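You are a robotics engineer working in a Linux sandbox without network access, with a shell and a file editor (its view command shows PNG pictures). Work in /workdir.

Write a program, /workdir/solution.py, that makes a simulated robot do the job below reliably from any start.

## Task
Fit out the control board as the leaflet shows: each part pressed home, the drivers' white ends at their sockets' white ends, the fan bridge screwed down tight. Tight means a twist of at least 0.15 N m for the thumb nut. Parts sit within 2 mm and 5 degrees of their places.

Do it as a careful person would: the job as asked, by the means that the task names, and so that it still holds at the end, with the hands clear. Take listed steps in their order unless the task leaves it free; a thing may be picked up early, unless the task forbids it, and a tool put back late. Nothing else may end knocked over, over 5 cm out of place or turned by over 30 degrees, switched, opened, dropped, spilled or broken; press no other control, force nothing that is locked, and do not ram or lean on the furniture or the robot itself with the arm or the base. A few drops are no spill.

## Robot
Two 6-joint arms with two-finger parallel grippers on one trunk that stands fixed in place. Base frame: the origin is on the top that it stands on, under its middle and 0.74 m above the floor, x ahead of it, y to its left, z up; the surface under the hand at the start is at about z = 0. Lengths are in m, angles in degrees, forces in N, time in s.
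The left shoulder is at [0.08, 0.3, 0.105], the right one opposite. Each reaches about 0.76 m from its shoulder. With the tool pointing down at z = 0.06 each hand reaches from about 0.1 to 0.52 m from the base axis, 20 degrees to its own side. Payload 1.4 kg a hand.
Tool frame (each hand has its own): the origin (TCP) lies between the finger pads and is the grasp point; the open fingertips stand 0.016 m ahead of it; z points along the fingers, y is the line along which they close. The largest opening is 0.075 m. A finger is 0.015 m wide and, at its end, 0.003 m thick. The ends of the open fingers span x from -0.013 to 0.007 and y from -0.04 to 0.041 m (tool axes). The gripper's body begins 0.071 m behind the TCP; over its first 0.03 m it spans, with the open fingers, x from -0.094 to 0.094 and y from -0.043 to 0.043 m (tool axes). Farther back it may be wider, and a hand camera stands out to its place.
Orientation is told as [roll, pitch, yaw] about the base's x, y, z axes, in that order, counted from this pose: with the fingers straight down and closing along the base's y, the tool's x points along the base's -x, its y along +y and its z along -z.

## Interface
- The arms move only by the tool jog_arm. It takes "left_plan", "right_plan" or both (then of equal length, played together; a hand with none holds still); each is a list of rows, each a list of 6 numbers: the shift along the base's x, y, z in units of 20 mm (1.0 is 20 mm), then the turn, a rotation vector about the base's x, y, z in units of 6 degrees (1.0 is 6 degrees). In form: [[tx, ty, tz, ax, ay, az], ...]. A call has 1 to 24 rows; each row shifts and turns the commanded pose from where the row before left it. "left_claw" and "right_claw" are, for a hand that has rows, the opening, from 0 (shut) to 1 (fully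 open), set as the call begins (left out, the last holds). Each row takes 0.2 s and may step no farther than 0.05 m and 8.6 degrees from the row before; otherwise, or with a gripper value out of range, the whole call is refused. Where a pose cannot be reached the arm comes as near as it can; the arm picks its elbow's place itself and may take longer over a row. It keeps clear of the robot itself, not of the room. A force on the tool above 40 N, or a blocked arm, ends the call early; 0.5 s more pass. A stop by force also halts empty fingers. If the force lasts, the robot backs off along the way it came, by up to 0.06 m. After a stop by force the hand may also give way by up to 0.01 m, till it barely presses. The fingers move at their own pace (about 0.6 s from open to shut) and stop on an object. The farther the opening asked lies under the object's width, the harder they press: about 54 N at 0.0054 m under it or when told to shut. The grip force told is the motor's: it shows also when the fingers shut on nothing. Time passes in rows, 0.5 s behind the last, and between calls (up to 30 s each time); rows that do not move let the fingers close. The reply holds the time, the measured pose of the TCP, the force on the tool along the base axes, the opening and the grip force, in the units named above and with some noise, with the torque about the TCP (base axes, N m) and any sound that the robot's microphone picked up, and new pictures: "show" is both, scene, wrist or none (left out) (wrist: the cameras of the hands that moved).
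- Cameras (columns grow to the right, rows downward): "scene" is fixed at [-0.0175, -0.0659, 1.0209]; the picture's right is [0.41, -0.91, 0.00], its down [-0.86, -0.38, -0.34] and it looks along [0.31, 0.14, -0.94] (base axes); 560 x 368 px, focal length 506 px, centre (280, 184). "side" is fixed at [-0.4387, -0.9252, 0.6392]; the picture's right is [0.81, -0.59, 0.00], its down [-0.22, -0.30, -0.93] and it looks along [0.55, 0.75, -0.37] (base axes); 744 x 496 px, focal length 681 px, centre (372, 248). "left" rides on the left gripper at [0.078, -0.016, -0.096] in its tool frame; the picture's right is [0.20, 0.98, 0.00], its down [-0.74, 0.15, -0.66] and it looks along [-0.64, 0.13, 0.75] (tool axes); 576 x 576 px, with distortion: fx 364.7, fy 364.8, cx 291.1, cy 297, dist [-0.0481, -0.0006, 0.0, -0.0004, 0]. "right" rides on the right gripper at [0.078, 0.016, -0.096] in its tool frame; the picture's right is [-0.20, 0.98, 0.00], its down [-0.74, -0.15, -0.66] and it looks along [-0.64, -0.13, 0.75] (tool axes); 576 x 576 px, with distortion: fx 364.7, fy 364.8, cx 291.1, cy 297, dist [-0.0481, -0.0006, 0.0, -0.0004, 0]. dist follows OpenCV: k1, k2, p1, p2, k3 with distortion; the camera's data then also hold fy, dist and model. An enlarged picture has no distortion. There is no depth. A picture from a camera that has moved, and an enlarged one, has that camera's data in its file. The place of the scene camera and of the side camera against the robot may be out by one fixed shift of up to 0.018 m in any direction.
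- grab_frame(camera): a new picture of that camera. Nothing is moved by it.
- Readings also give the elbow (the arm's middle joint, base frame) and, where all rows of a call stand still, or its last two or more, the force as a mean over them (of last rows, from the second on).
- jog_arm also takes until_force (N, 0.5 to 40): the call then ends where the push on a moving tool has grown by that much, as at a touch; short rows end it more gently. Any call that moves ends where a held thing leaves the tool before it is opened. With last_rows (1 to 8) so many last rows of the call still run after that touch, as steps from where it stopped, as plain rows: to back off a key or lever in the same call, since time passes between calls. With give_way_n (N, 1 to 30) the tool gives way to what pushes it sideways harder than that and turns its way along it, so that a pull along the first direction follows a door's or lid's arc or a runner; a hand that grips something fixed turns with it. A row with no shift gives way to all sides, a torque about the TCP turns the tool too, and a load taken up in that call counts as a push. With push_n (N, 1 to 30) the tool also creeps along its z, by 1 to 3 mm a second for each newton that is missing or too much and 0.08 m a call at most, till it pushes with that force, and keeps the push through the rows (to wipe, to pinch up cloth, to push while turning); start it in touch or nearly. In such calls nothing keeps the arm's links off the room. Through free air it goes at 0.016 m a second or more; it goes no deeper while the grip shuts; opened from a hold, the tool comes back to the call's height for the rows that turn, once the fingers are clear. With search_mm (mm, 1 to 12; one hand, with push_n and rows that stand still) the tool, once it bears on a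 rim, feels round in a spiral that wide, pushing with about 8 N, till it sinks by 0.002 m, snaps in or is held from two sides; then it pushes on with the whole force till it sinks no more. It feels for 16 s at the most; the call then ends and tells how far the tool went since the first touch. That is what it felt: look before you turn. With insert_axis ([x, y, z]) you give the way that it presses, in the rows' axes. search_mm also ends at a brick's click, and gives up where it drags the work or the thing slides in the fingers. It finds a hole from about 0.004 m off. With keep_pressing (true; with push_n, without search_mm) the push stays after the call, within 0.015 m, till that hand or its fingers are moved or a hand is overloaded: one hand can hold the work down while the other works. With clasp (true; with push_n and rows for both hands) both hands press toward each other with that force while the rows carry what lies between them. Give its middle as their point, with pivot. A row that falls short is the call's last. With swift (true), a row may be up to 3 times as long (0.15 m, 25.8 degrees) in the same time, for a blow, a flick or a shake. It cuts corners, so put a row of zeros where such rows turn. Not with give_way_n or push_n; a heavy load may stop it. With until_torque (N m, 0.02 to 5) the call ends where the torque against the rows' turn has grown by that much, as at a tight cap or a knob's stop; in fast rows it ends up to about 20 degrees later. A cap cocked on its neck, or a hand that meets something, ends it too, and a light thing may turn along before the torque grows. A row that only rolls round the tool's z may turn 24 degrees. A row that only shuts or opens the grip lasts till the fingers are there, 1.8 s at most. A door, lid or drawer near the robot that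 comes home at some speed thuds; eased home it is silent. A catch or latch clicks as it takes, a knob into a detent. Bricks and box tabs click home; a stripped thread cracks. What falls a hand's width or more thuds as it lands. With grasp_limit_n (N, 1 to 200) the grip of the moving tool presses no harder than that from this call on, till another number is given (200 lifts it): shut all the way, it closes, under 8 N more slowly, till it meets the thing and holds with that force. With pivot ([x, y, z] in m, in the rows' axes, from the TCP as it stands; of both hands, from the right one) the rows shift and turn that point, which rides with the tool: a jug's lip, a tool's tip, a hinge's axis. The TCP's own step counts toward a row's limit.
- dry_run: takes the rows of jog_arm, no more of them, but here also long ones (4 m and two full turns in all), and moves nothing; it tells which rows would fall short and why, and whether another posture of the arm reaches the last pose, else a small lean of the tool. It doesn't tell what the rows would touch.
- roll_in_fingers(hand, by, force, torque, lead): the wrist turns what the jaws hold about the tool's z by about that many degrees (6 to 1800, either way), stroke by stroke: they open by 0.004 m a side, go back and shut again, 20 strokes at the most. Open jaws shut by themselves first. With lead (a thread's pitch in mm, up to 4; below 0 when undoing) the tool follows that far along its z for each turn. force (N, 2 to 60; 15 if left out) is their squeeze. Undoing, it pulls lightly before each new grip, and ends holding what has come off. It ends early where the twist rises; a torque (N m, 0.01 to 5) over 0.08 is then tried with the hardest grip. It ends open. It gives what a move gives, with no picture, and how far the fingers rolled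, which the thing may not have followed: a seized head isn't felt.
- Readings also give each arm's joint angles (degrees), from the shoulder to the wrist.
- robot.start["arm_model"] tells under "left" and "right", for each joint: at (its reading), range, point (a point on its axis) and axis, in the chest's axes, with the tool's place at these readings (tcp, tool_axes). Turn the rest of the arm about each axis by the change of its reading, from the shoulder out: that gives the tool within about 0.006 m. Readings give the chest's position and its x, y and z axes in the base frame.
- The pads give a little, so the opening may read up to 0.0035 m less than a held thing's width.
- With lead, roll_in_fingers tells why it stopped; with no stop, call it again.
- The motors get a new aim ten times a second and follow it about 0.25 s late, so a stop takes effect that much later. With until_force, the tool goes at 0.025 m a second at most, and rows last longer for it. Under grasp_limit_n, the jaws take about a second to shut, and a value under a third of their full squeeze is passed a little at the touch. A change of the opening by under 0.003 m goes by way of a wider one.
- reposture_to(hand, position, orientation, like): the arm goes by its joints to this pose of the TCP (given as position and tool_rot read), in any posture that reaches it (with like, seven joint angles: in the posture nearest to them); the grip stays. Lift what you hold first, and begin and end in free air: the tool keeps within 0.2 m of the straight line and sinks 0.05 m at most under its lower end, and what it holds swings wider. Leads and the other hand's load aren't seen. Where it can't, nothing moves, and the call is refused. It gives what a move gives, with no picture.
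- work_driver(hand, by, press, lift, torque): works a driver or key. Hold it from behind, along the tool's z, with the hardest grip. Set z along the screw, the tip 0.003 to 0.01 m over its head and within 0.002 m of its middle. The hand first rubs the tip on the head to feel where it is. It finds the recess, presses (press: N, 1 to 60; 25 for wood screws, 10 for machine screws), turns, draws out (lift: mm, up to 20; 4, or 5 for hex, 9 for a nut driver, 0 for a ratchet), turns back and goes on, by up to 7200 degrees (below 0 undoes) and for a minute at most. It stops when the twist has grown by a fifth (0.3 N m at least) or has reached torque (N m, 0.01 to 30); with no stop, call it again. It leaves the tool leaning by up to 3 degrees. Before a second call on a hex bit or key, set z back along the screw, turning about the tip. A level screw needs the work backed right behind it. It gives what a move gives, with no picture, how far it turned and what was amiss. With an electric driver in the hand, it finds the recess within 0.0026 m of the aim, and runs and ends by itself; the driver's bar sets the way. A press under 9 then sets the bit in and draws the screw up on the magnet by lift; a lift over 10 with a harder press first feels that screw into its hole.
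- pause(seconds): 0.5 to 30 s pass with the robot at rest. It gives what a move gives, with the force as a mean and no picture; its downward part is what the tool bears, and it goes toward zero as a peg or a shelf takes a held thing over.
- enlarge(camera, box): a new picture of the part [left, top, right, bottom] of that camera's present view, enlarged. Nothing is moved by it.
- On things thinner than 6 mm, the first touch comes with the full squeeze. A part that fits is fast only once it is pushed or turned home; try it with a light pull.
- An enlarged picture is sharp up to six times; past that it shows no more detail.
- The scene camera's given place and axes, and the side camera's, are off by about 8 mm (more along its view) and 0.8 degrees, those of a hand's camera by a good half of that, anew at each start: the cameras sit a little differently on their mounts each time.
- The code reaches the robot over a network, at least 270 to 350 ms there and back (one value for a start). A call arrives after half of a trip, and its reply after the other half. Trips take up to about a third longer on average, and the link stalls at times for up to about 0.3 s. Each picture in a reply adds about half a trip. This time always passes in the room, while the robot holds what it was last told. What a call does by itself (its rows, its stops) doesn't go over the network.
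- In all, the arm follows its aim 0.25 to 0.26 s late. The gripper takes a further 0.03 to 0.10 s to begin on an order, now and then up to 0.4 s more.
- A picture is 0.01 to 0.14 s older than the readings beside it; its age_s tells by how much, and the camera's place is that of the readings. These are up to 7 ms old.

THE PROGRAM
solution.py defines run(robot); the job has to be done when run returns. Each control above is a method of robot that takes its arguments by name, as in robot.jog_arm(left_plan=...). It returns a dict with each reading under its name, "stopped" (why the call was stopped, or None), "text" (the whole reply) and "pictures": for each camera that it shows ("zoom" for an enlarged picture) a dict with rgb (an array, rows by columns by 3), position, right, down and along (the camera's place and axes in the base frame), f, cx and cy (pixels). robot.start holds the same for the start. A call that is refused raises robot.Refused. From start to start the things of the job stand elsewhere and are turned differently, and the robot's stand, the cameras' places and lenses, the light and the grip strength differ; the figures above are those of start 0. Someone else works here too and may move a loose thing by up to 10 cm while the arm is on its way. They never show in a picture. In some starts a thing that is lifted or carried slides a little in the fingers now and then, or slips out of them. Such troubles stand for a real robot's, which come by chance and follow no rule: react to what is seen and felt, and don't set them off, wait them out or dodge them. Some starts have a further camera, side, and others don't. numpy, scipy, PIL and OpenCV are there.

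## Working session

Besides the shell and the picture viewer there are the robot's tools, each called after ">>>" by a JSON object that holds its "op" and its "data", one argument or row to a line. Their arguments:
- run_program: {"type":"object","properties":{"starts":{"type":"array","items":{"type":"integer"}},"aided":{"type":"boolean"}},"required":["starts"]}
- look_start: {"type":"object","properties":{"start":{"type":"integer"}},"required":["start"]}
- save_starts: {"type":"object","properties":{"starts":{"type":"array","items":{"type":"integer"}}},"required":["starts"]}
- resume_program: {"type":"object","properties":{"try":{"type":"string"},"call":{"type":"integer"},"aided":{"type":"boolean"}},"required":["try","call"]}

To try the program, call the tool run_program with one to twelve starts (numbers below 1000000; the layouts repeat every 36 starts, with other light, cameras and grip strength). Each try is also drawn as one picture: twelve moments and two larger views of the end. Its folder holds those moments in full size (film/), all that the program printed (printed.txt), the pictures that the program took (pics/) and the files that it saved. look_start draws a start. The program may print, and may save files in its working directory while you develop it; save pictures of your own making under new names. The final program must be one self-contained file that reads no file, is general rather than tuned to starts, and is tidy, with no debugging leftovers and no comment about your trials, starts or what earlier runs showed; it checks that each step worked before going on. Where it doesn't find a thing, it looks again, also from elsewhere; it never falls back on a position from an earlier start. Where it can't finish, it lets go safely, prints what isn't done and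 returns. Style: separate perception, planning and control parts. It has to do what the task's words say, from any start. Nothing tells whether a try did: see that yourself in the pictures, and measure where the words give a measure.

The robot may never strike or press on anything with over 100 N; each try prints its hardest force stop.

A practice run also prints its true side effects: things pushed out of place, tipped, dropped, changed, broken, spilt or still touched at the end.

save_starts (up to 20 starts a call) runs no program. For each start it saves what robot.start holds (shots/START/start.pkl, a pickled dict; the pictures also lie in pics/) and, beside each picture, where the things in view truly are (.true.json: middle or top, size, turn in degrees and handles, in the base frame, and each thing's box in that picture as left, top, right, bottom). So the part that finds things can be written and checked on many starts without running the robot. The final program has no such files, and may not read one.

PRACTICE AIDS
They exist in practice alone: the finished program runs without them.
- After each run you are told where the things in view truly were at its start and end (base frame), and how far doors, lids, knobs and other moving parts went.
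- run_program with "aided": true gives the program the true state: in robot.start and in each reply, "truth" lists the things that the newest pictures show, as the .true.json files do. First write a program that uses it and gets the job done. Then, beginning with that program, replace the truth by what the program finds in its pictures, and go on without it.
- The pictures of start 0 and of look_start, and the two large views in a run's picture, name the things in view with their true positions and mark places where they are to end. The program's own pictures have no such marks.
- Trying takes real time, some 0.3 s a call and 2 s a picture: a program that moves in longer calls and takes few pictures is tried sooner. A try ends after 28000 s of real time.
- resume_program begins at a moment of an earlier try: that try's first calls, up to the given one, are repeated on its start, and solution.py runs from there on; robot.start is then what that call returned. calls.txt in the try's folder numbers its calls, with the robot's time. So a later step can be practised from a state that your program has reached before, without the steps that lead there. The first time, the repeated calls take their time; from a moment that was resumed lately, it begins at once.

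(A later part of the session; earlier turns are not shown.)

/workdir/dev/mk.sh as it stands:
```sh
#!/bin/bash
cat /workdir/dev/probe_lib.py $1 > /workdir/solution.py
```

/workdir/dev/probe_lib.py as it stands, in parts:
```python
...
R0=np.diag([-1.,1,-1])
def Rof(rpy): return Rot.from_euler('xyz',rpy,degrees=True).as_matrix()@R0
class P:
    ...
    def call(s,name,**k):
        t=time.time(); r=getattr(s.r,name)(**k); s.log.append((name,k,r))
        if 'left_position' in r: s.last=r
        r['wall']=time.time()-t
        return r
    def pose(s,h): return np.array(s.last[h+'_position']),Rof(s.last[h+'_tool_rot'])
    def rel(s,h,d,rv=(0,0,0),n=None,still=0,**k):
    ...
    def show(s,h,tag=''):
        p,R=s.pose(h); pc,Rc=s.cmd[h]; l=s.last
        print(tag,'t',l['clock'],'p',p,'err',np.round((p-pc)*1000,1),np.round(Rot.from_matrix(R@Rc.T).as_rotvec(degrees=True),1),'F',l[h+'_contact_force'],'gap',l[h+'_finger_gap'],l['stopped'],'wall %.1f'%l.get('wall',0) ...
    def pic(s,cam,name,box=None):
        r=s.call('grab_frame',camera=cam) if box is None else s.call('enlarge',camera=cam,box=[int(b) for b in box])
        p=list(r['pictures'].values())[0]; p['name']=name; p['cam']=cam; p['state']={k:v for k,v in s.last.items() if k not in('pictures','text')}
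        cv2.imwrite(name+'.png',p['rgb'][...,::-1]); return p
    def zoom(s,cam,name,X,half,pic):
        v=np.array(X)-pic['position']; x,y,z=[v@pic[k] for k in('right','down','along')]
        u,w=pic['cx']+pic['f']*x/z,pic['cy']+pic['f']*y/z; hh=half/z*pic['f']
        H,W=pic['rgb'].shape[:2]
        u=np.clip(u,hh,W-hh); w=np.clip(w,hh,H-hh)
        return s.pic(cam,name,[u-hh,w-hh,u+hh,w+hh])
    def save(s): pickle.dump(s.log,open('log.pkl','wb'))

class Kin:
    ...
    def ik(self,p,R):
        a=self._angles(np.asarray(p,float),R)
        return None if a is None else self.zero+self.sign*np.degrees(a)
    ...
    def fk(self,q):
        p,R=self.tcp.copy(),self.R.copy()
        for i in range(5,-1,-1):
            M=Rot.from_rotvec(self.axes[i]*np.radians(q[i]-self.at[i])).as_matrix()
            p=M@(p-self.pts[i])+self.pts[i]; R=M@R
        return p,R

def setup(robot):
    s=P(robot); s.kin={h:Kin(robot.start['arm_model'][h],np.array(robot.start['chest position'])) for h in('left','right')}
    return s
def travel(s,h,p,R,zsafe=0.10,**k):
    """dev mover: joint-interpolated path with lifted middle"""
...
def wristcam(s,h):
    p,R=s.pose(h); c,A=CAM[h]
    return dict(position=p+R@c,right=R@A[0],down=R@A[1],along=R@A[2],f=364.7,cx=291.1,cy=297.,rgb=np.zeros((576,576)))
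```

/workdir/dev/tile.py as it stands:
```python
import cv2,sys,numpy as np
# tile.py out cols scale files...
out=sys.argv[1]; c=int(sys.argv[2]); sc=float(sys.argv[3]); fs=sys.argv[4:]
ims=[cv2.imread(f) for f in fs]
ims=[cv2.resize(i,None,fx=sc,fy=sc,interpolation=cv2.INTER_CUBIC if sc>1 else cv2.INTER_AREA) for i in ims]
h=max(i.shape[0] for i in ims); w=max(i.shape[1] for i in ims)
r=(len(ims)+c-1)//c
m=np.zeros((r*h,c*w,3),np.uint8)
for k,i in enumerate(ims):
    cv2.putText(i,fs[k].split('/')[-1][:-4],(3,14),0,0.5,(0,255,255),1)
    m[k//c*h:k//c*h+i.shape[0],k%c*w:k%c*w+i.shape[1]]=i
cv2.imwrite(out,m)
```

>>> {"op": "run_program", "data": {
  "starts": [0,5,10,3,7],
  "aided": true
}}

```text
start 0: the program ran to its end; ended at 161 s after 98 calls; force stops 0; side effects: none; picture: runs/005_start0/film.png
truly, at the start (base frame, m): fan bridge middle [0.453, 0.127, 0.008], turned 101.0 degrees; stepper driver middle [0.291, 0.238, 0.017], turned 28.0 degrees; stepper driver middle [0.267, 0.121, 0.012], turned -52.0 degrees; stepper driver middle [0.182, 0.246, 0.012], turned 24.0 degrees; stepper driver middle [0.338, 0.126, 0.012], turned -175.0 degrees; terminal plug middle [0.501, -0.259, 0.012], turned 7.0 degrees; terminal plug middle [0.445, -0.151, 0.012], turned -171.0 degrees; blade fuse middle [0.474, -0.299, 0.002], turned -112.0 degrees; blade fuse middle [0.459, -0.068, 0.002], turned 24.0 degrees; plug-in relay middle [0.376, -0.153, 0.017], turned -44.0 degrees; thumb nut middle [0.123, -0.168, 0.011], turned 16.0 degrees; thumb nut middle [0.465, -0.009, 0.011], turned 38.0 degrees; parts stand middle [0.29, -0.23, 0.008], turned -90.0 degrees; antistatic pad middle [0.286, 0.222, 0.003], turned -87.0 degrees; magnifying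 glass middle [0.57, 0.33, 0.009], turned 176.0 degrees; turntable platter middle [0.408, 0.465, 0.018], turned 20.0 degrees
truly, at the end (base frame, m): fan bridge middle [0.453, 0.127, 0.008], turned 101.0 degrees; stepper driver middle [0.291, 0.238, 0.017], turned 28.0 degrees; stepper driver middle [0.267, 0.121, 0.012], turned -52.0 degrees; stepper driver middle [0.182, 0.246, 0.012], turned 24.0 degrees; stepper driver middle [0.338, 0.126, 0.012], turned -175.0 degrees; terminal plug middle [0.501, -0.259, 0.012], turned 7.0 degrees; terminal plug middle [0.445, -0.151, 0.012], turned -171.0 degrees; blade fuse middle [0.474, -0.299, 0.002], turned -112.0 degrees; blade fuse middle [0.459, -0.068, 0.002], turned 24.0 degrees; plug-in relay middle [0.376, -0.153, 0.017], turned -44.0 degrees; thumb nut middle [0.123, -0.168, 0.011], turned 16.0 degrees; thumb nut middle [0.465, -0.009, 0.011], turned 38.0 degrees; antistatic pad middle [0.286, 0.222, 0.003], turned -87.0 degrees; planet gear middle [0.258, 0.401, 0.007], turned -24.0 degrees; turntable platter middle [0.408, 0.465, 0.018], turned 20.0 degrees; planet gear middle [0.276, 0.476, 0.007], turned -46.0 degrees
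1798029739.9769535 171.75831365585327

start 5: the program ran to its end; ended at 43 s after 25 calls; force stops 0; side effects: none; picture: runs/005_start5/film.png
truly, at the start (base frame, m): fan bridge middle [0.555, 0.233, 0.008], turned -173.0 degrees; stepper driver middle [0.348, 0.198, 0.012], turned 162.0 degrees; stepper driver middle [0.218, 0.098, 0.012], turned 9.0 degrees; stepper driver middle [0.301, 0.276, 0.008], turned -134.0 degrees; stepper driver middle [0.331, 0.131, 0.012], turned 13.0 degrees; terminal plug middle [0.13, -0.317, 0.012], turned 84.0 degrees; terminal plug middle [0.392, -0.335, 0.012], turned 12.0 degrees; blade fuse middle [0.414, -0.161, 0.002], turned -78.0 degrees; blade fuse middle [0.246, 0.075, 0.002], turned 51.0 degrees; plug-in relay middle [0.442, -0.049, 0.017], turned 116.0 degrees; thumb nut middle [0.186, 0.06, 0.011], turned 34.0 degrees; thumb nut middle [0.207, -0.096, 0.011], turned -27.0 degrees; parts stand middle [0.29, -0.23, 0.008], turned -90.0 degrees; magnifying glass middle [0.57, 0.33, 0.009], turned 176.0 degrees; turntable platter middle [0.408, 0.465, 0.018], turned 20.0 degrees; planet gear middle [0.258, 0.401, 0.007], turned -24.0 degrees
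truly, at the end (base frame, m): fan bridge middle [0.555, 0.233, 0.008], turned -173.0 degrees; stepper driver middle [0.348, 0.198, 0.012], turned 162.0 degrees; stepper driver middle [0.218, 0.098, 0.012], turned 9.0 degrees; stepper driver middle [0.301, 0.276, 0.008], turned -134.0 degrees; stepper driver middle [0.331, 0.131, 0.012], turned 13.0 degrees; terminal plug middle [0.13, -0.317, 0.012], turned 84.0 degrees; terminal plug middle [0.392, -0.335, 0.012], turned 12.0 degrees; blade fuse middle [0.414, -0.161, 0.002], turned -78.0 degrees; blade fuse middle [0.246, 0.075, 0.002], turned 51.0 degrees; plug-in relay middle [0.442, -0.049, 0.017], turned 116.0 degrees; thumb nut middle [0.186, 0.06, 0.011], turned 34.0 degrees; thumb nut middle [0.207, -0.096, 0.011], turned -27.0 degrees; antistatic pad middle [0.223, 0.214, 0.003], turned -112.0 degrees; planet gear middle [0.258, 0.401, 0.007], turned -24.0 degrees; parts stand middle [0.29, -0.23, 0.008], turned -90.0 degrees; planet gear middle [0.276, 0.476, 0.007], turned -46.0 degrees
1798029739.5321028 45.00829315185547

start 10: the program ran to its end; ended at 66 s after 38 calls; force stops 0; side effects: none; picture: runs/005_start10/film.png
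truly, at the start (base frame, m): fan bridge middle [0.42, 0.246, 0.008], turned -88.0 degrees; stepper driver middle [0.273, 0.237, 0.017], turned -76.0 degrees; stepper driver middle [0.169, 0.086, 0.012], turned 45.0 degrees; stepper driver middle [0.135, 0.201, 0.012], turned 78.0 degrees; stepper driver middle [0.37, 0.18, 0.008], turned 134.0 degrees; terminal plug middle [0.253, 0.023, 0.006], turned 61.0 degrees; terminal plug middle [0.275, -0.083, 0.009], turned 122.0 degrees; blade fuse middle [0.13, -0.197, 0.002], turned 42.0 degrees; blade fuse middle [0.221, 0.055, 0.002], turned 130.0 degrees; plug-in relay middle [0.211, -0.03, 0.017], turned -154.0 degrees; thumb nut middle [0.46, -0.049, 0.011], turned 90.0 degrees; thumb nut middle [0.397, -0.291, 0.011], turned -97.0 degrees; antistatic pad middle [0.307, 0.213, 0.003], turned -94.0 degrees; parts stand middle [0.29, -0.23, 0.008], turned -90.0 degrees; magnifying glass middle [0.57, 0.33, 0.009], turned 176.0 degrees; turntable platter middle [0.408, 0.465, 0.018], turned 20.0 degrees
truly, at the end (base frame, m): fan bridge middle [0.42, 0.246, 0.008], turned -88.0 degrees; stepper driver middle [0.273, 0.237, 0.017], turned -76.0 degrees; stepper driver middle [0.169, 0.086, 0.012], turned 45.0 degrees; stepper driver middle [0.135, 0.201, 0.012], turned 78.0 degrees; stepper driver middle [0.37, 0.18, 0.008], turned 134.0 degrees; terminal plug middle [0.253, 0.023, 0.006], turned 61.0 degrees; terminal plug middle [0.275, -0.083, 0.009], turned 122.0 degrees; blade fuse middle [0.13, -0.197, 0.002], turned 42.0 degrees; blade fuse middle [0.221, 0.055, 0.002], turned 130.0 degrees; plug-in relay middle [0.211, -0.03, 0.017], turned -154.0 degrees; thumb nut middle [0.46, -0.049, 0.011],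 turned 90.0 degrees; thumb nut middle [0.397, -0.291, 0.011], turned -97.0 degrees; antistatic pad middle [0.307, 0.213, 0.003], turned -94.0 degrees; parts stand middle [0.29, -0.23, 0.008], turned -90.0 degrees; scrap tray middle [0.275, -0.42, 0.014], turned -90.0 degrees; magnifying glass middle [0.57, 0.33, 0.009], turned 176.0 degrees
1798029739.5704417 69.33266973495483

start 3: the program ran to its end; ended at 62 s after 39 calls; force stops 0; side effects: none; picture: runs/005_start3/film.png
truly, at the start (base frame, m): fan bridge middle [0.413, 0.196, 0.008], turned -97.0 degrees; stepper driver middle [0.377, 0.235, 0.008], turned -9.0 degrees; stepper driver middle [0.222, 0.129, 0.012], turned 27.0 degrees; stepper driver middle [0.264, 0.347, 0.012], turned -108.0 degrees; stepper driver middle [0.319, 0.168, 0.017], turned 143.0 degrees; terminal plug middle [0.477, -0.263, 0.012], turned -100.0 degrees; terminal plug middle [0.437, -0.141, 0.012], turned -30.0 degrees; blade fuse middle [0.229, -0.028, 0.002], turned -6.0 degrees; blade fuse middle [0.403, -0.234, 0.005], turned 101.0 degrees; plug-in relay middle [0.252, -0.229, 0.011], turned 20.0 degrees; thumb nut middle [0.453, -0.057, 0.011], turned -98.0 degrees; thumb nut middle [0.171, -0.075, 0.011], turned 57.0 degrees; parts stand middle [0.355, -0.256, 0.008], turned -74.0 degrees; antistatic pad middle [0.3, 0.23, 0.003], turned -93.0 degrees; magnifying glass middle [0.57, 0.33, 0.009], turned 176.0 degrees; turntable platter middle [0.408, 0.465, 0.018], turned 20.0 degrees
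truly, at the end (base frame, m): fan bridge middle [0.413, 0.196, 0.008], turned -97.0 degrees; stepper driver middle [0.377, 0.235, 0.008], turned -9.0 degrees; stepper driver middle [0.222, 0.129, 0.012], turned 27.0 degrees; stepper driver middle [0.264, 0.347, 0.012], turned -108.0 degrees; stepper driver middle [0.319, 0.168, 0.017], turned 143.0 degrees; terminal plug middle [0.477, -0.263, 0.012], turned -100.0 degrees; terminal plug middle [0.437, -0.141, 0.012], turned -30.0 degrees; blade fuse middle [0.229, -0.028, 0.002], turned -6.0 degrees; blade fuse middle [0.403, -0.234, 0.005], turned 101.0 degrees; plug-in relay middle [0.252, -0.229, 0.011], turned 20.0 degrees; thumb nut middle [0.453, -0.057, 0.011], turned -98.0 degrees; thumb nut middle [0.171, -0.075, 0.011], turned 57.0 degrees; antistatic pad middle [0.3, 0.23, 0.003], turned -93.0 degrees; parts stand middle [0.355, -0.256, 0.008], turned -74.0 degrees; magnifying glass middle [0.57, 0.33, 0.009], turned 176.0 degrees; planet gear middle [0.258, 0.401, 0.007], turned -24.0 degrees
1798029762.1307435 63.284504652023315

start 7: the program ran to its end; ended at 19 s after 12 calls; force stops 0; side effects: none; picture: runs/005_start7/film.png
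truly, at the start (base frame, m): fan bridge middle [0.432, 0.255, 0.008], turned -89.0 degrees; stepper driver middle [0.467, 0.123, 0.012], turned 61.0 degrees; stepper driver middle [0.211, -0.054, 0.012], turned -152.0 degrees; stepper driver middle [0.219, 0.202, 0.017], turned -78.0 degrees; stepper driver middle [0.354, 0.127, 0.012], turned -54.0 degrees; terminal plug middle [0.284, -0.192, 0.012], turned -109.0 degrees; terminal plug middle [0.409, -0.139, 0.012], turned -150.0 degrees; blade fuse middle [0.471, -0.048, 0.002], turned -85.0 degrees; blade fuse middle [0.434, 0.077, 0.002], turned 44.0 degrees; plug-in relay middle [0.192, -0.126, 0.008], turned 180.0 degrees; thumb nut middle [0.467, 0.003, 0.011], turned -120.0 degrees; thumb nut middle [0.441, -0.263, 0.011], turned 16.0 degrees; magnifying glass middle [0.57, 0.33, 0.009], turned 176.0 degrees; turntable platter middle [0.408, 0.465, 0.018], turned 20.0 degrees; planet gear middle [0.258, 0.401, 0.007], turned -24.0 degrees; antistatic pad middle [0.235, 0.227, 0.003], turned -74.0 degrees
truly, at the end (base frame, m): fan bridge middle [0.432, 0.255, 0.008], turned -89.0 degrees; stepper driver middle [0.467, 0.123, 0.012], turned 61.0 degrees; stepper driver middle [0.211, -0.054, 0.012], turned -152.0 degrees; stepper driver middle [0.219, 0.202, 0.017], turned -78.0 degrees; stepper driver middle [0.354, 0.127, 0.012], turned -54.0 degrees; terminal plug middle [0.284, -0.192, 0.012], turned -109.0 degrees; terminal plug middle [0.409, -0.139, 0.012], turned -150.0 degrees; blade fuse middle [0.471, -0.048, 0.002], turned -85.0 degrees; blade fuse middle [0.434, 0.077, 0.002], turned 44.0 degrees; plug-in relay middle [0.192, -0.126, 0.008], turned 180.0 degrees; thumb nut middle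 [0.467, 0.003, 0.011], turned -120.0 degrees; thumb nut middle [0.441, -0.263, 0.011], turned 16.0 degrees; parts stand middle [0.2, -0.22, 0.008], turned -86.0 degrees; magnifying glass middle [0.57, 0.33, 0.009], turned 176.0 degrees; turntable platter middle [0.408, 0.465, 0.018], turned 20.0 degrees; planet gear middle [0.258, 0.401, 0.007], turned -24.0 degrees
1798029740.6607056 21.911142587661743
```

```bash
cd /workdir; for d in $(ls -d runs/* | tail -5); do echo $d; cat $d/printed.txt; ls $d | tr '\n' ' '; done
```

```text
runs/005_start0
1798029739.9769535 171.75831365585327
boardn0.png boardn1.png boardn2.png boardn3.png boardn4.png boardn5.png boardn6.png boardn7.png boardn8.png boardw0.png boardw1.png boardw2.png boardw3.png boardw4.png boardw5.png boardw6.png boardw7.png boardw8.png bridge0_1.png bridge0_2.png bridge0_4.png bridge0_5.png calls.txt driver1_0.png driver1_1.png driver1_2.png driver1_4.png driver1_5.png driver1_6.png film film.png fuse7_1.png fuse7_2.png fuse7_4.png fuse7_5.png fuse8_1.png fuse8_2.png fuse8_4.png fuse8_5.png log.pkl nut10_0.png nut10_1.png nut10_2.png nut10_3.png nut10_4.png nut10_5.png nut10_6.png pics plug6_1.png plug6_2.png plug6_4.png plug6_5.png printed.txt relay9_0.png relay9_1.png relay9_2.png relay9_4.png relay9_5.png relay9_6.png solution.py runs/005_start10
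1798029739.5704417 69.33266973495483
calls.txt driver4_0.png driver4_1.png driver4_2.png driver4_4.png driver4_5.png driver4_6.png film film.png log.pkl pics plug5_0.png plug5_1.png plug5_2.png plug5_4.png plug5_5.png plug5_6.png plug6_0.png plug6_1.png plug6_2.png plug6_4.png plug6_5.png plug6_6.png printed.txt solution.py runs/005_start3
1798029762.1307435 63.284504652023315
calls.txt driver1_0.png driver1_1.png driver1_2.png driver1_4.png driver1_5.png driver1_6.png film film.png fuse8_0.png fuse8_1.png fuse8_2.png fuse8_4.png fuse8_5.png fuse8_6.png log.pkl pics printed.txt relay9_0.png relay9_1.png relay9_2.png relay9_3.png relay9_4.png relay9_5.png relay9_6.png solution.py runs/005_start5
1798029739.5321028 45.00829315185547
calls.txt driver2_0.png driver2_1.png driver2_2.png driver2_4.png driver2_5.png driver2_6.png driver3_0.png driver3_1.png driver3_2.png driver3_4.png driver3_5.png driver3_6.png film film.png log.pkl pics printed.txt solution.py runs/005_start7
1798029740.6607056 21.911142587661743
calls.txt film film.png log.pkl pics printed.txt relay9_0.png relay9_1.png relay9_2.png relay9_4.png relay9_5.png relay9_6.png solution.py 
```

```bash
cd /workdir
python3 dev/tile.py tmp/a.png 4 0.8 runs/005_start0/driver1_{0,1,2,6}.png runs/005_start5/driver2_{0,2,5,6}.png runs/005_start5/driver3_{0,2,5,6}.png; python3 dev/tile.py tmp/b.png 4 0.8 runs/005_start0/plug6_{1,2,4,5}.png runs/005_start10/plug5_{0,2,5,6}.png runs/005_start10/plug6_{0,2,5,6}.png
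```

```text
(no output)
```

View /workdir/tmp/a.png

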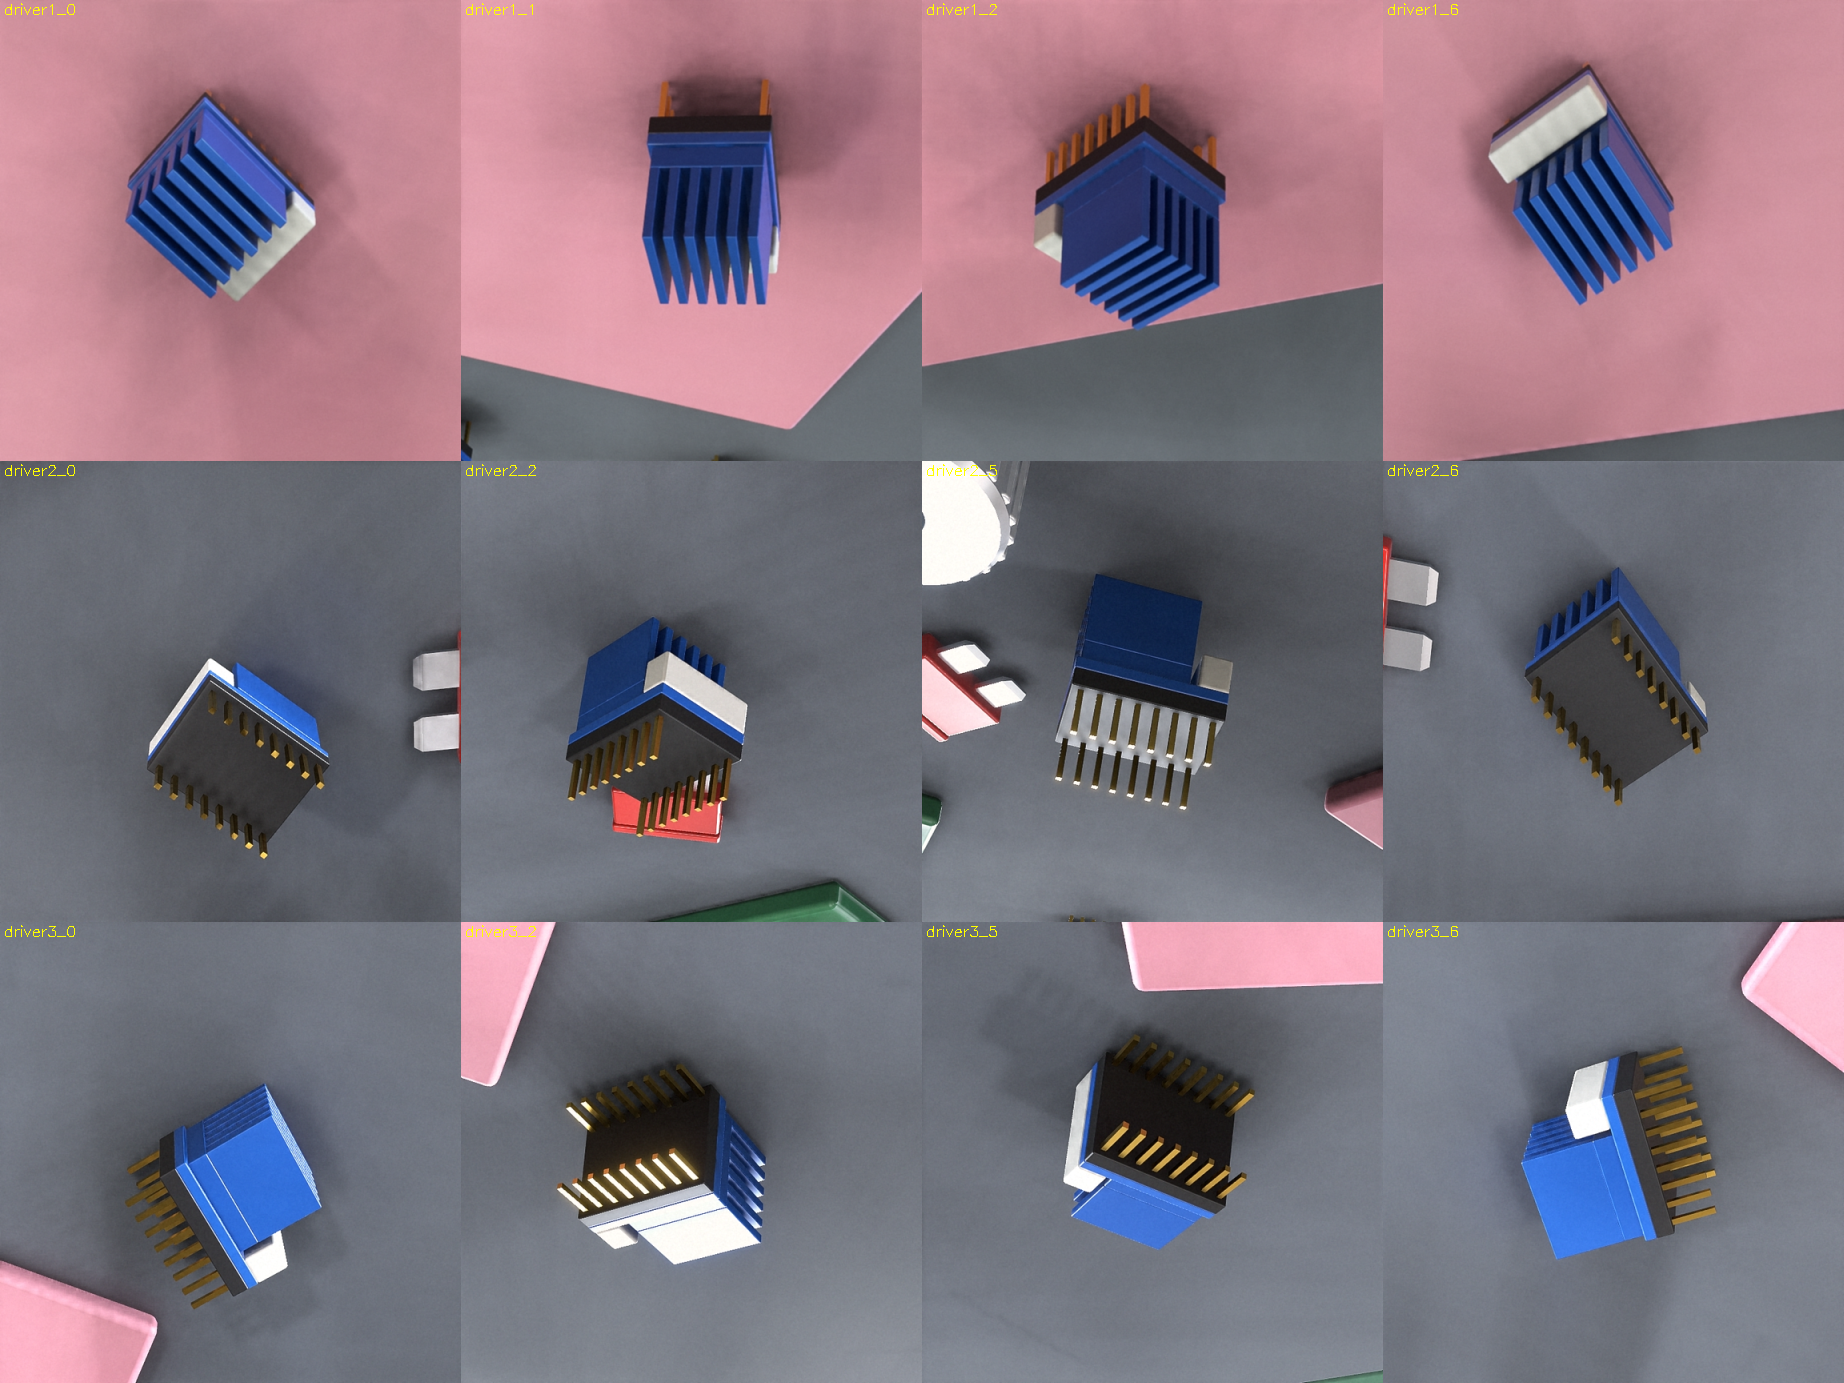

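View /workdir/tmp/b.png

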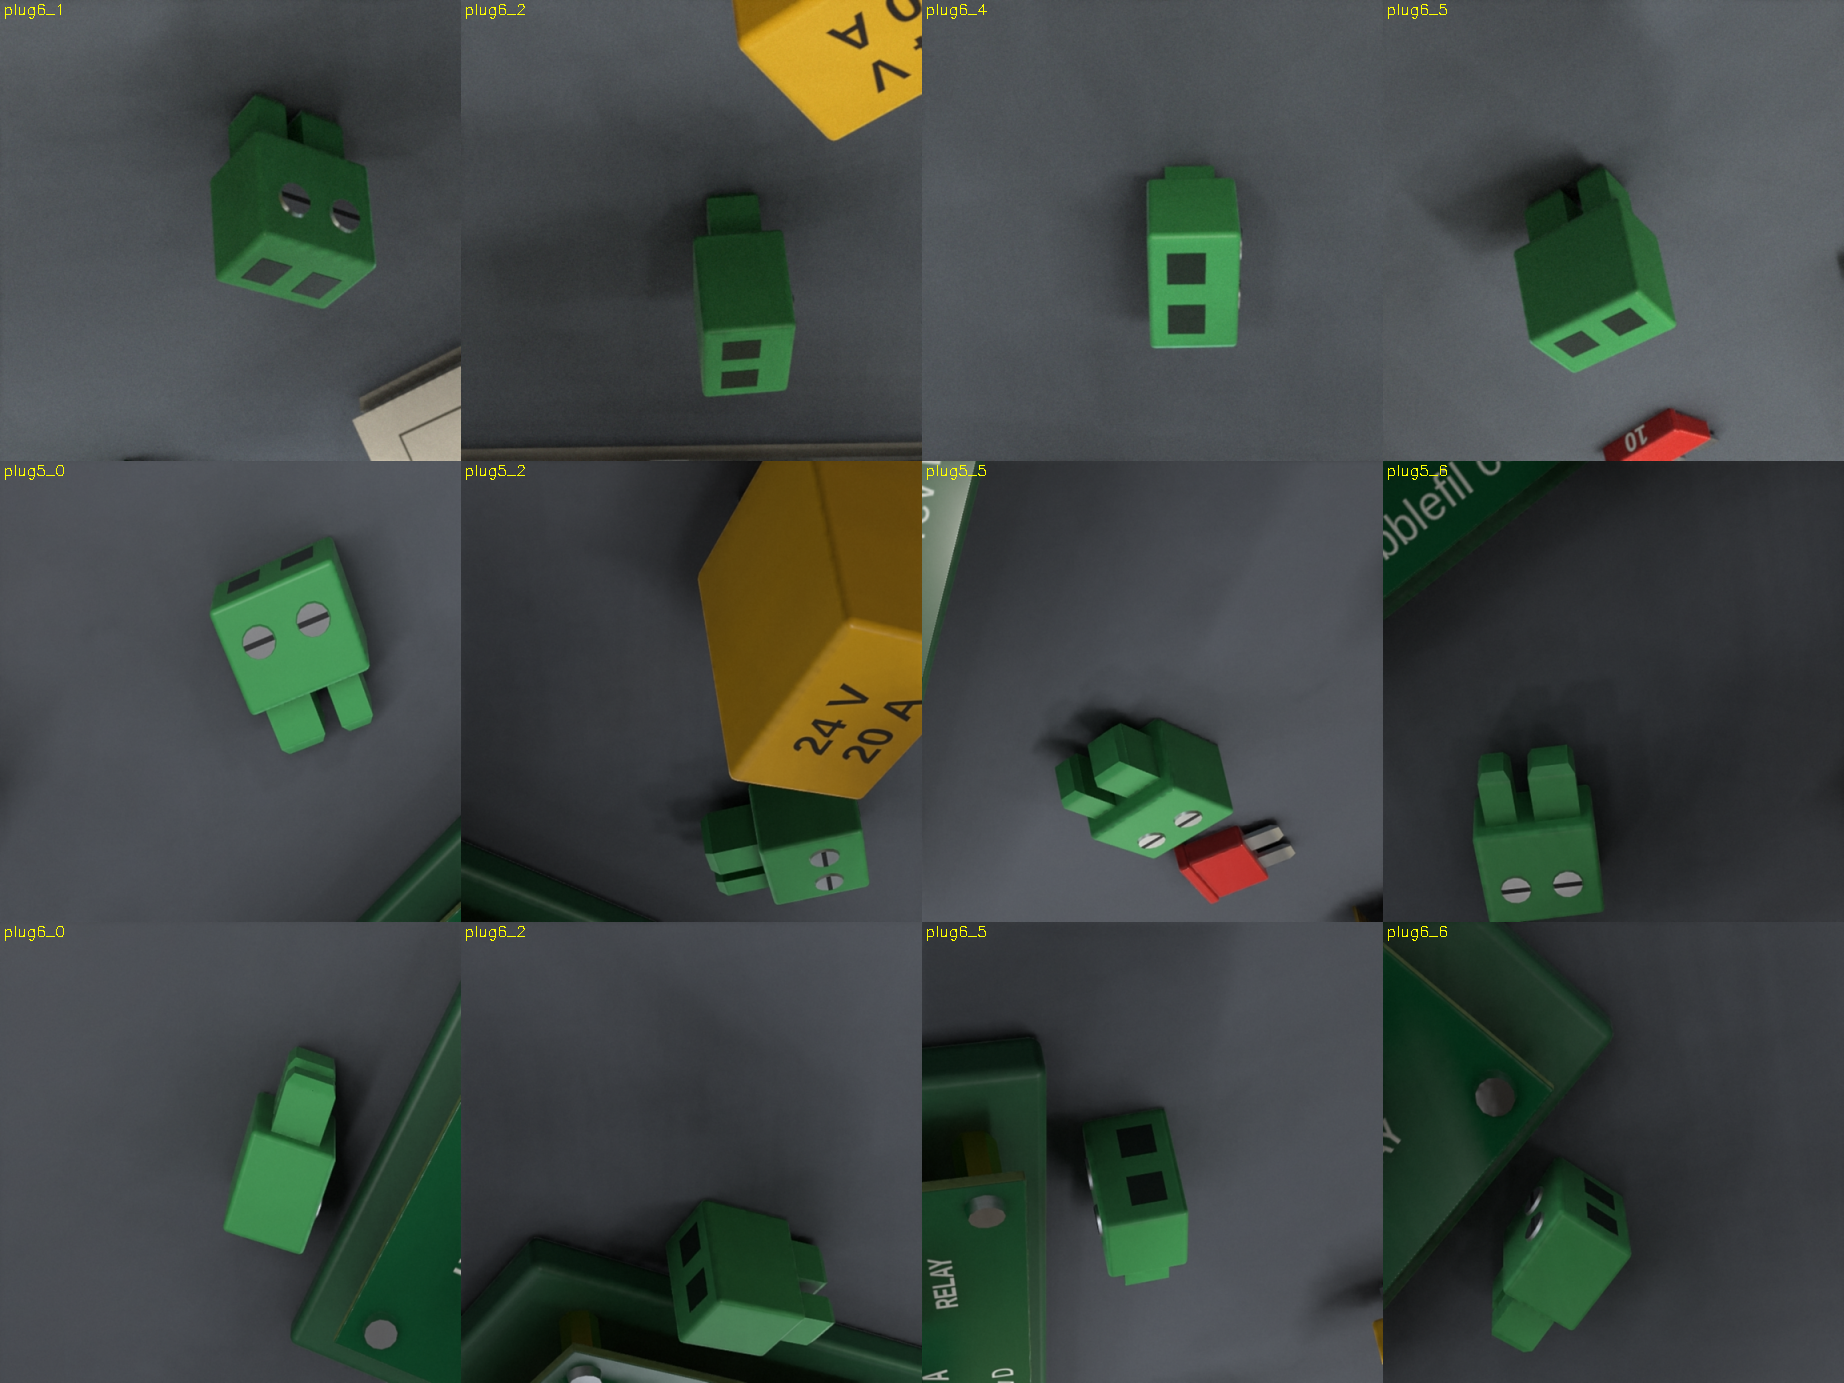

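```bash
cd /workdir; python3 dev/tile.py tmp/a.png 4 0.75 runs/005_start0/relay9_{0,4}.png runs/005_start3/relay9_{0,2,5,6}.png runs/005_start7/relay9_{0,2,5,6}.png runs/005_start0/nut10_{2,3}.png runs/005_start0/fuse7_{1,4}.png runs/005_start0/fuse8_{1,4}.png; python3 dev/tile.py tmp/b.png 3 1 runs/005_start0/boardn{0,2,3,5,6,7}.png
```

```text
(no output)
```

View /workdir/tmp/a.png

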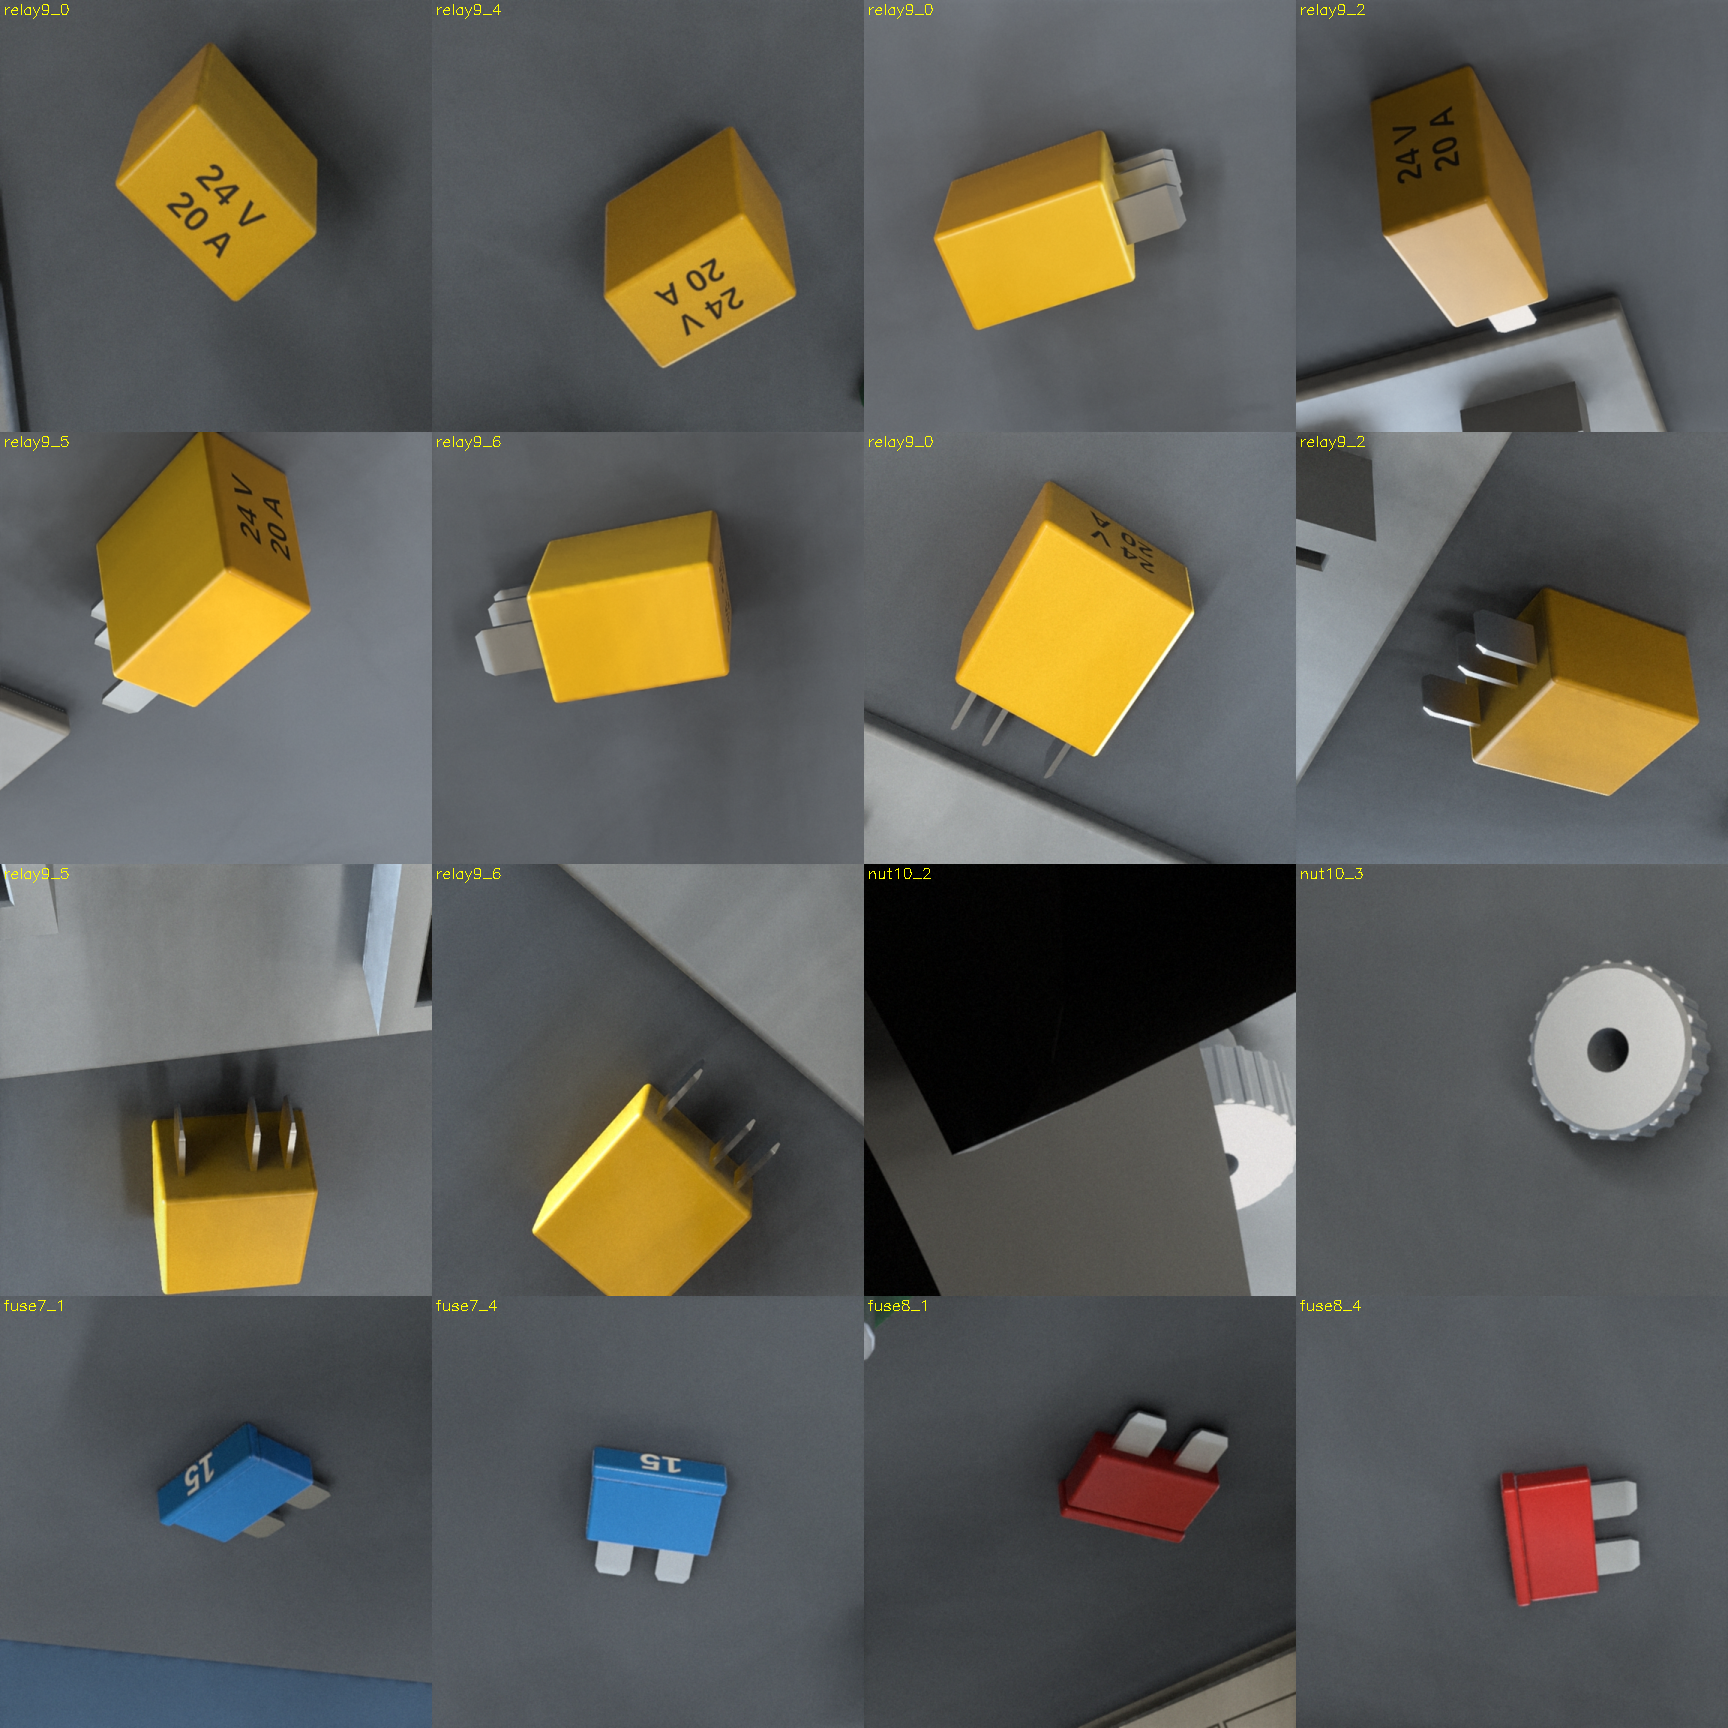

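View /workdir/tmp/b.png

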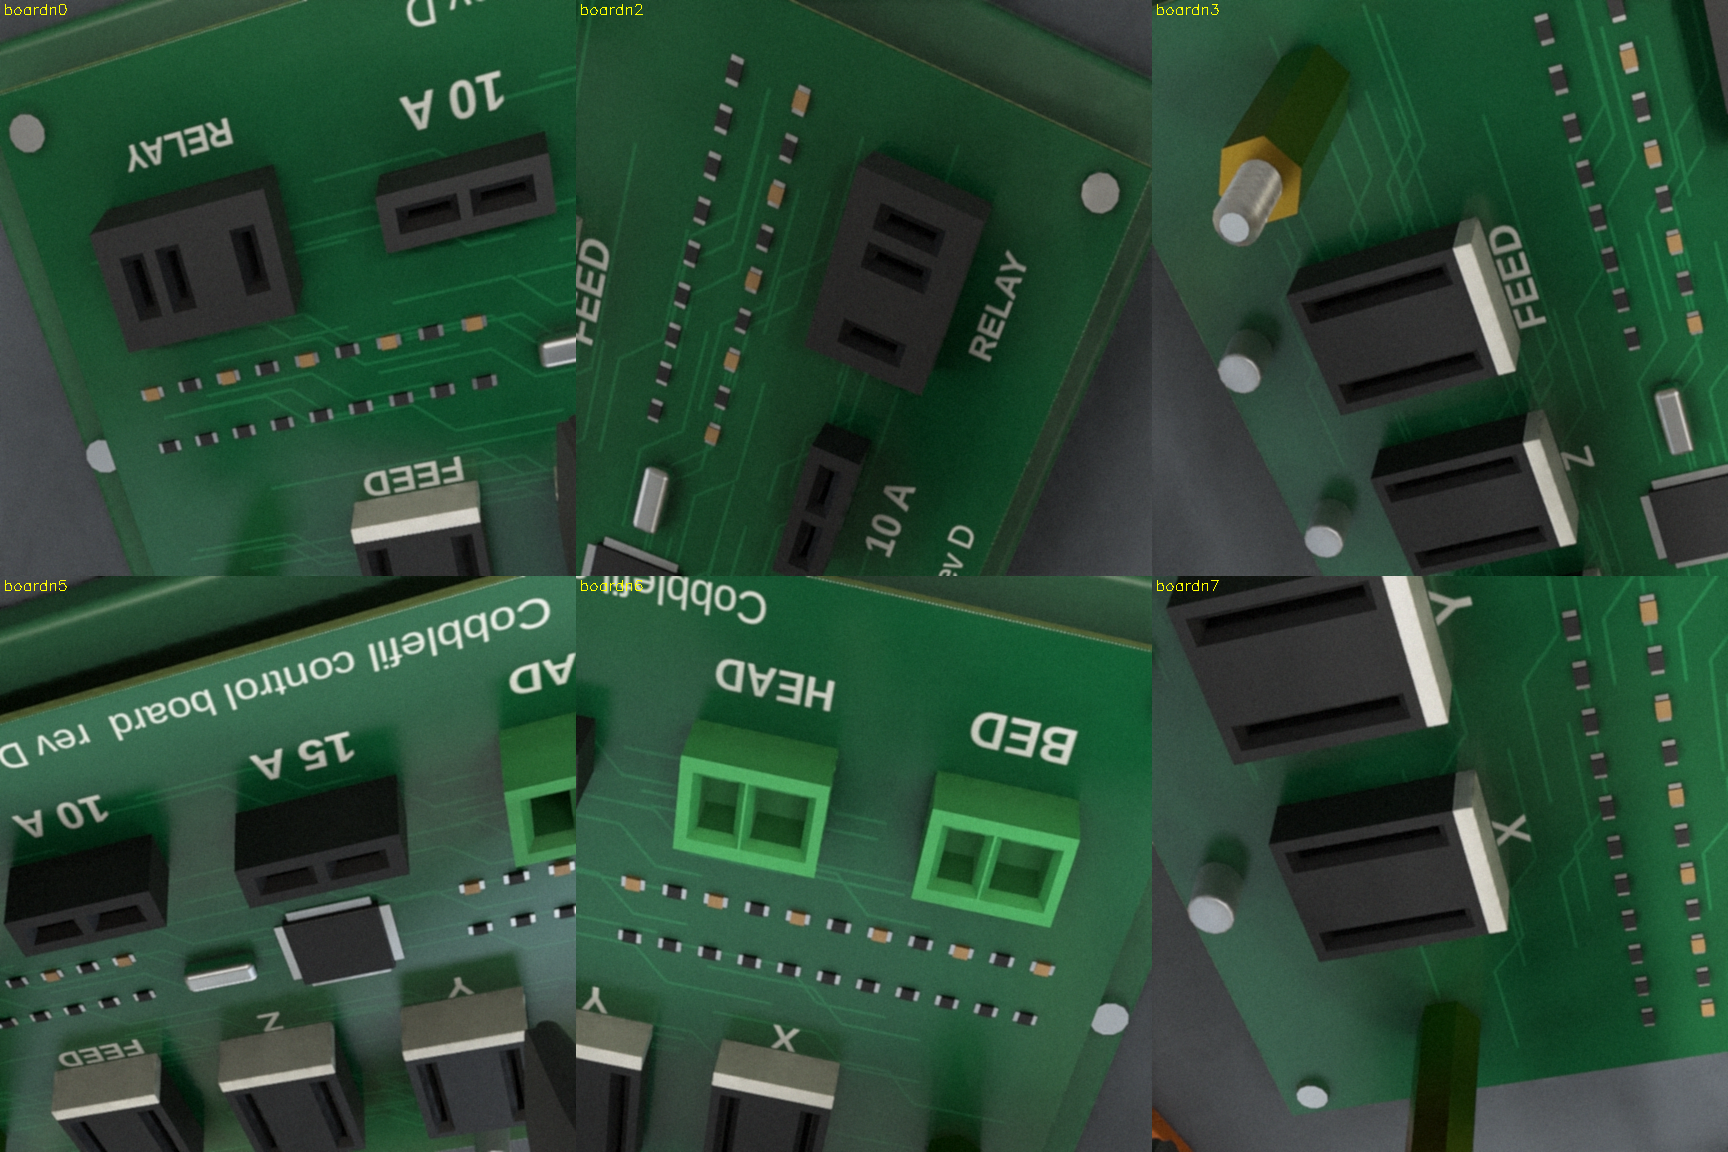

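```bash
cd /workdir; cat > dev/p3.py <<'E'
def run(robot):
    s=setup(robot)
    X=np.array([0.27,0.05,0.13])
    # right camera looks level at the left hand
    R=Rof([0,-45,70]); 
    travel(s,'right',X+[-0.0,-0.14,0.05],R)
    for j,(yaw,claw) in enumerate([(-20,0.3),(70,0.3),(-110,0.3),(-110,1.0),(-65,0.3)]):
        travel(s,'left',X,Rof([0,0,yaw]),left_claw=claw)
        s.pic('right',f'gw{j}')
        s.zoom('right',f'gn{j}',X+[0,0,0.005],0.04,wristcam(s,'right'))
        s.zoom('side',f'gs{j}',X+[0,0,0.08],0.16,robot.start['pictures']['side'])
    travel(s,'left',[0.33,0.3,0.12],R0)
    travel(s,'right',[0.27,-0.2,0.12],R0)
    for h in('left','right'):
        travel(s,h,[0.29,0.23 if h=='left' else -0.23,0.05],R0)
        for claw in(0.,0.3,1.):
            s.rel(h,[0,0,0],**{h+'_claw':claw})
            p,R=s.pose(h)
            if claw<1: s.zoom(h,f'{h}{claw}',p+R[:,2]*0.005,0.024,wristcam(s,h))
            else: s.zoom(h,f'{h}{claw}',p+R[:,2]*0.005,0.05,wristcam(s,h))
    # dither trials
    h='right'; travel(s,h,[0.33,-0.03,0.07],R0)
    rng=np.random.default_rng(0); kin=s.kin[h]
    for mode in ['none','joint6','joint10']:
      for i in range(6):
        tgt=np.array([0.33,-0.03,0.07])+rng.uniform(-0.006,0.006,3)
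        p0,Rc=s.cmd[h]; q=kin.ik(tgt,R0)
        amps={'none':[],'joint6':[1,-.8,.6,-.4,.2],'joint10':[1,-.9,.8,-.7,.6,-.5,.4,-.3,.2]}[mode]
        rows=[]; pc,Rcur=p0,Rc; b=kin.fk(q)
        for a in amps+[0,0]:
            pp,RR=kin.fk(q+a*np.array([0.7,0.7,-0.9,1.2,1.2,1.2])); pp=pp-b[0]+tgt; RR=RR@b[1].T@R0
            rows.append([float(v) for v in list((pp-pc)/0.02)+list(Rot.from_matrix(RR@Rcur.T).as_rotvec(degrees=True)/6)]); pc,Rcur=pp,RR
        s.call('jog_arm',right_plan=rows); s.cmd[h]=(tgt,R0); s.show(h,mode)
        print('      dq',np.round(kin.ik(*s.pose(h))-q,2))
        if i%2==0 and mode=='none' or mode=='joint6': s.zoom(h,f'd_{mode}{i}',[0.33,-0.03,0.02],0.05,wristcam(s,h))
    s.save()
E
dev/mk.sh dev/p3.py
```

```text
(no output)
```

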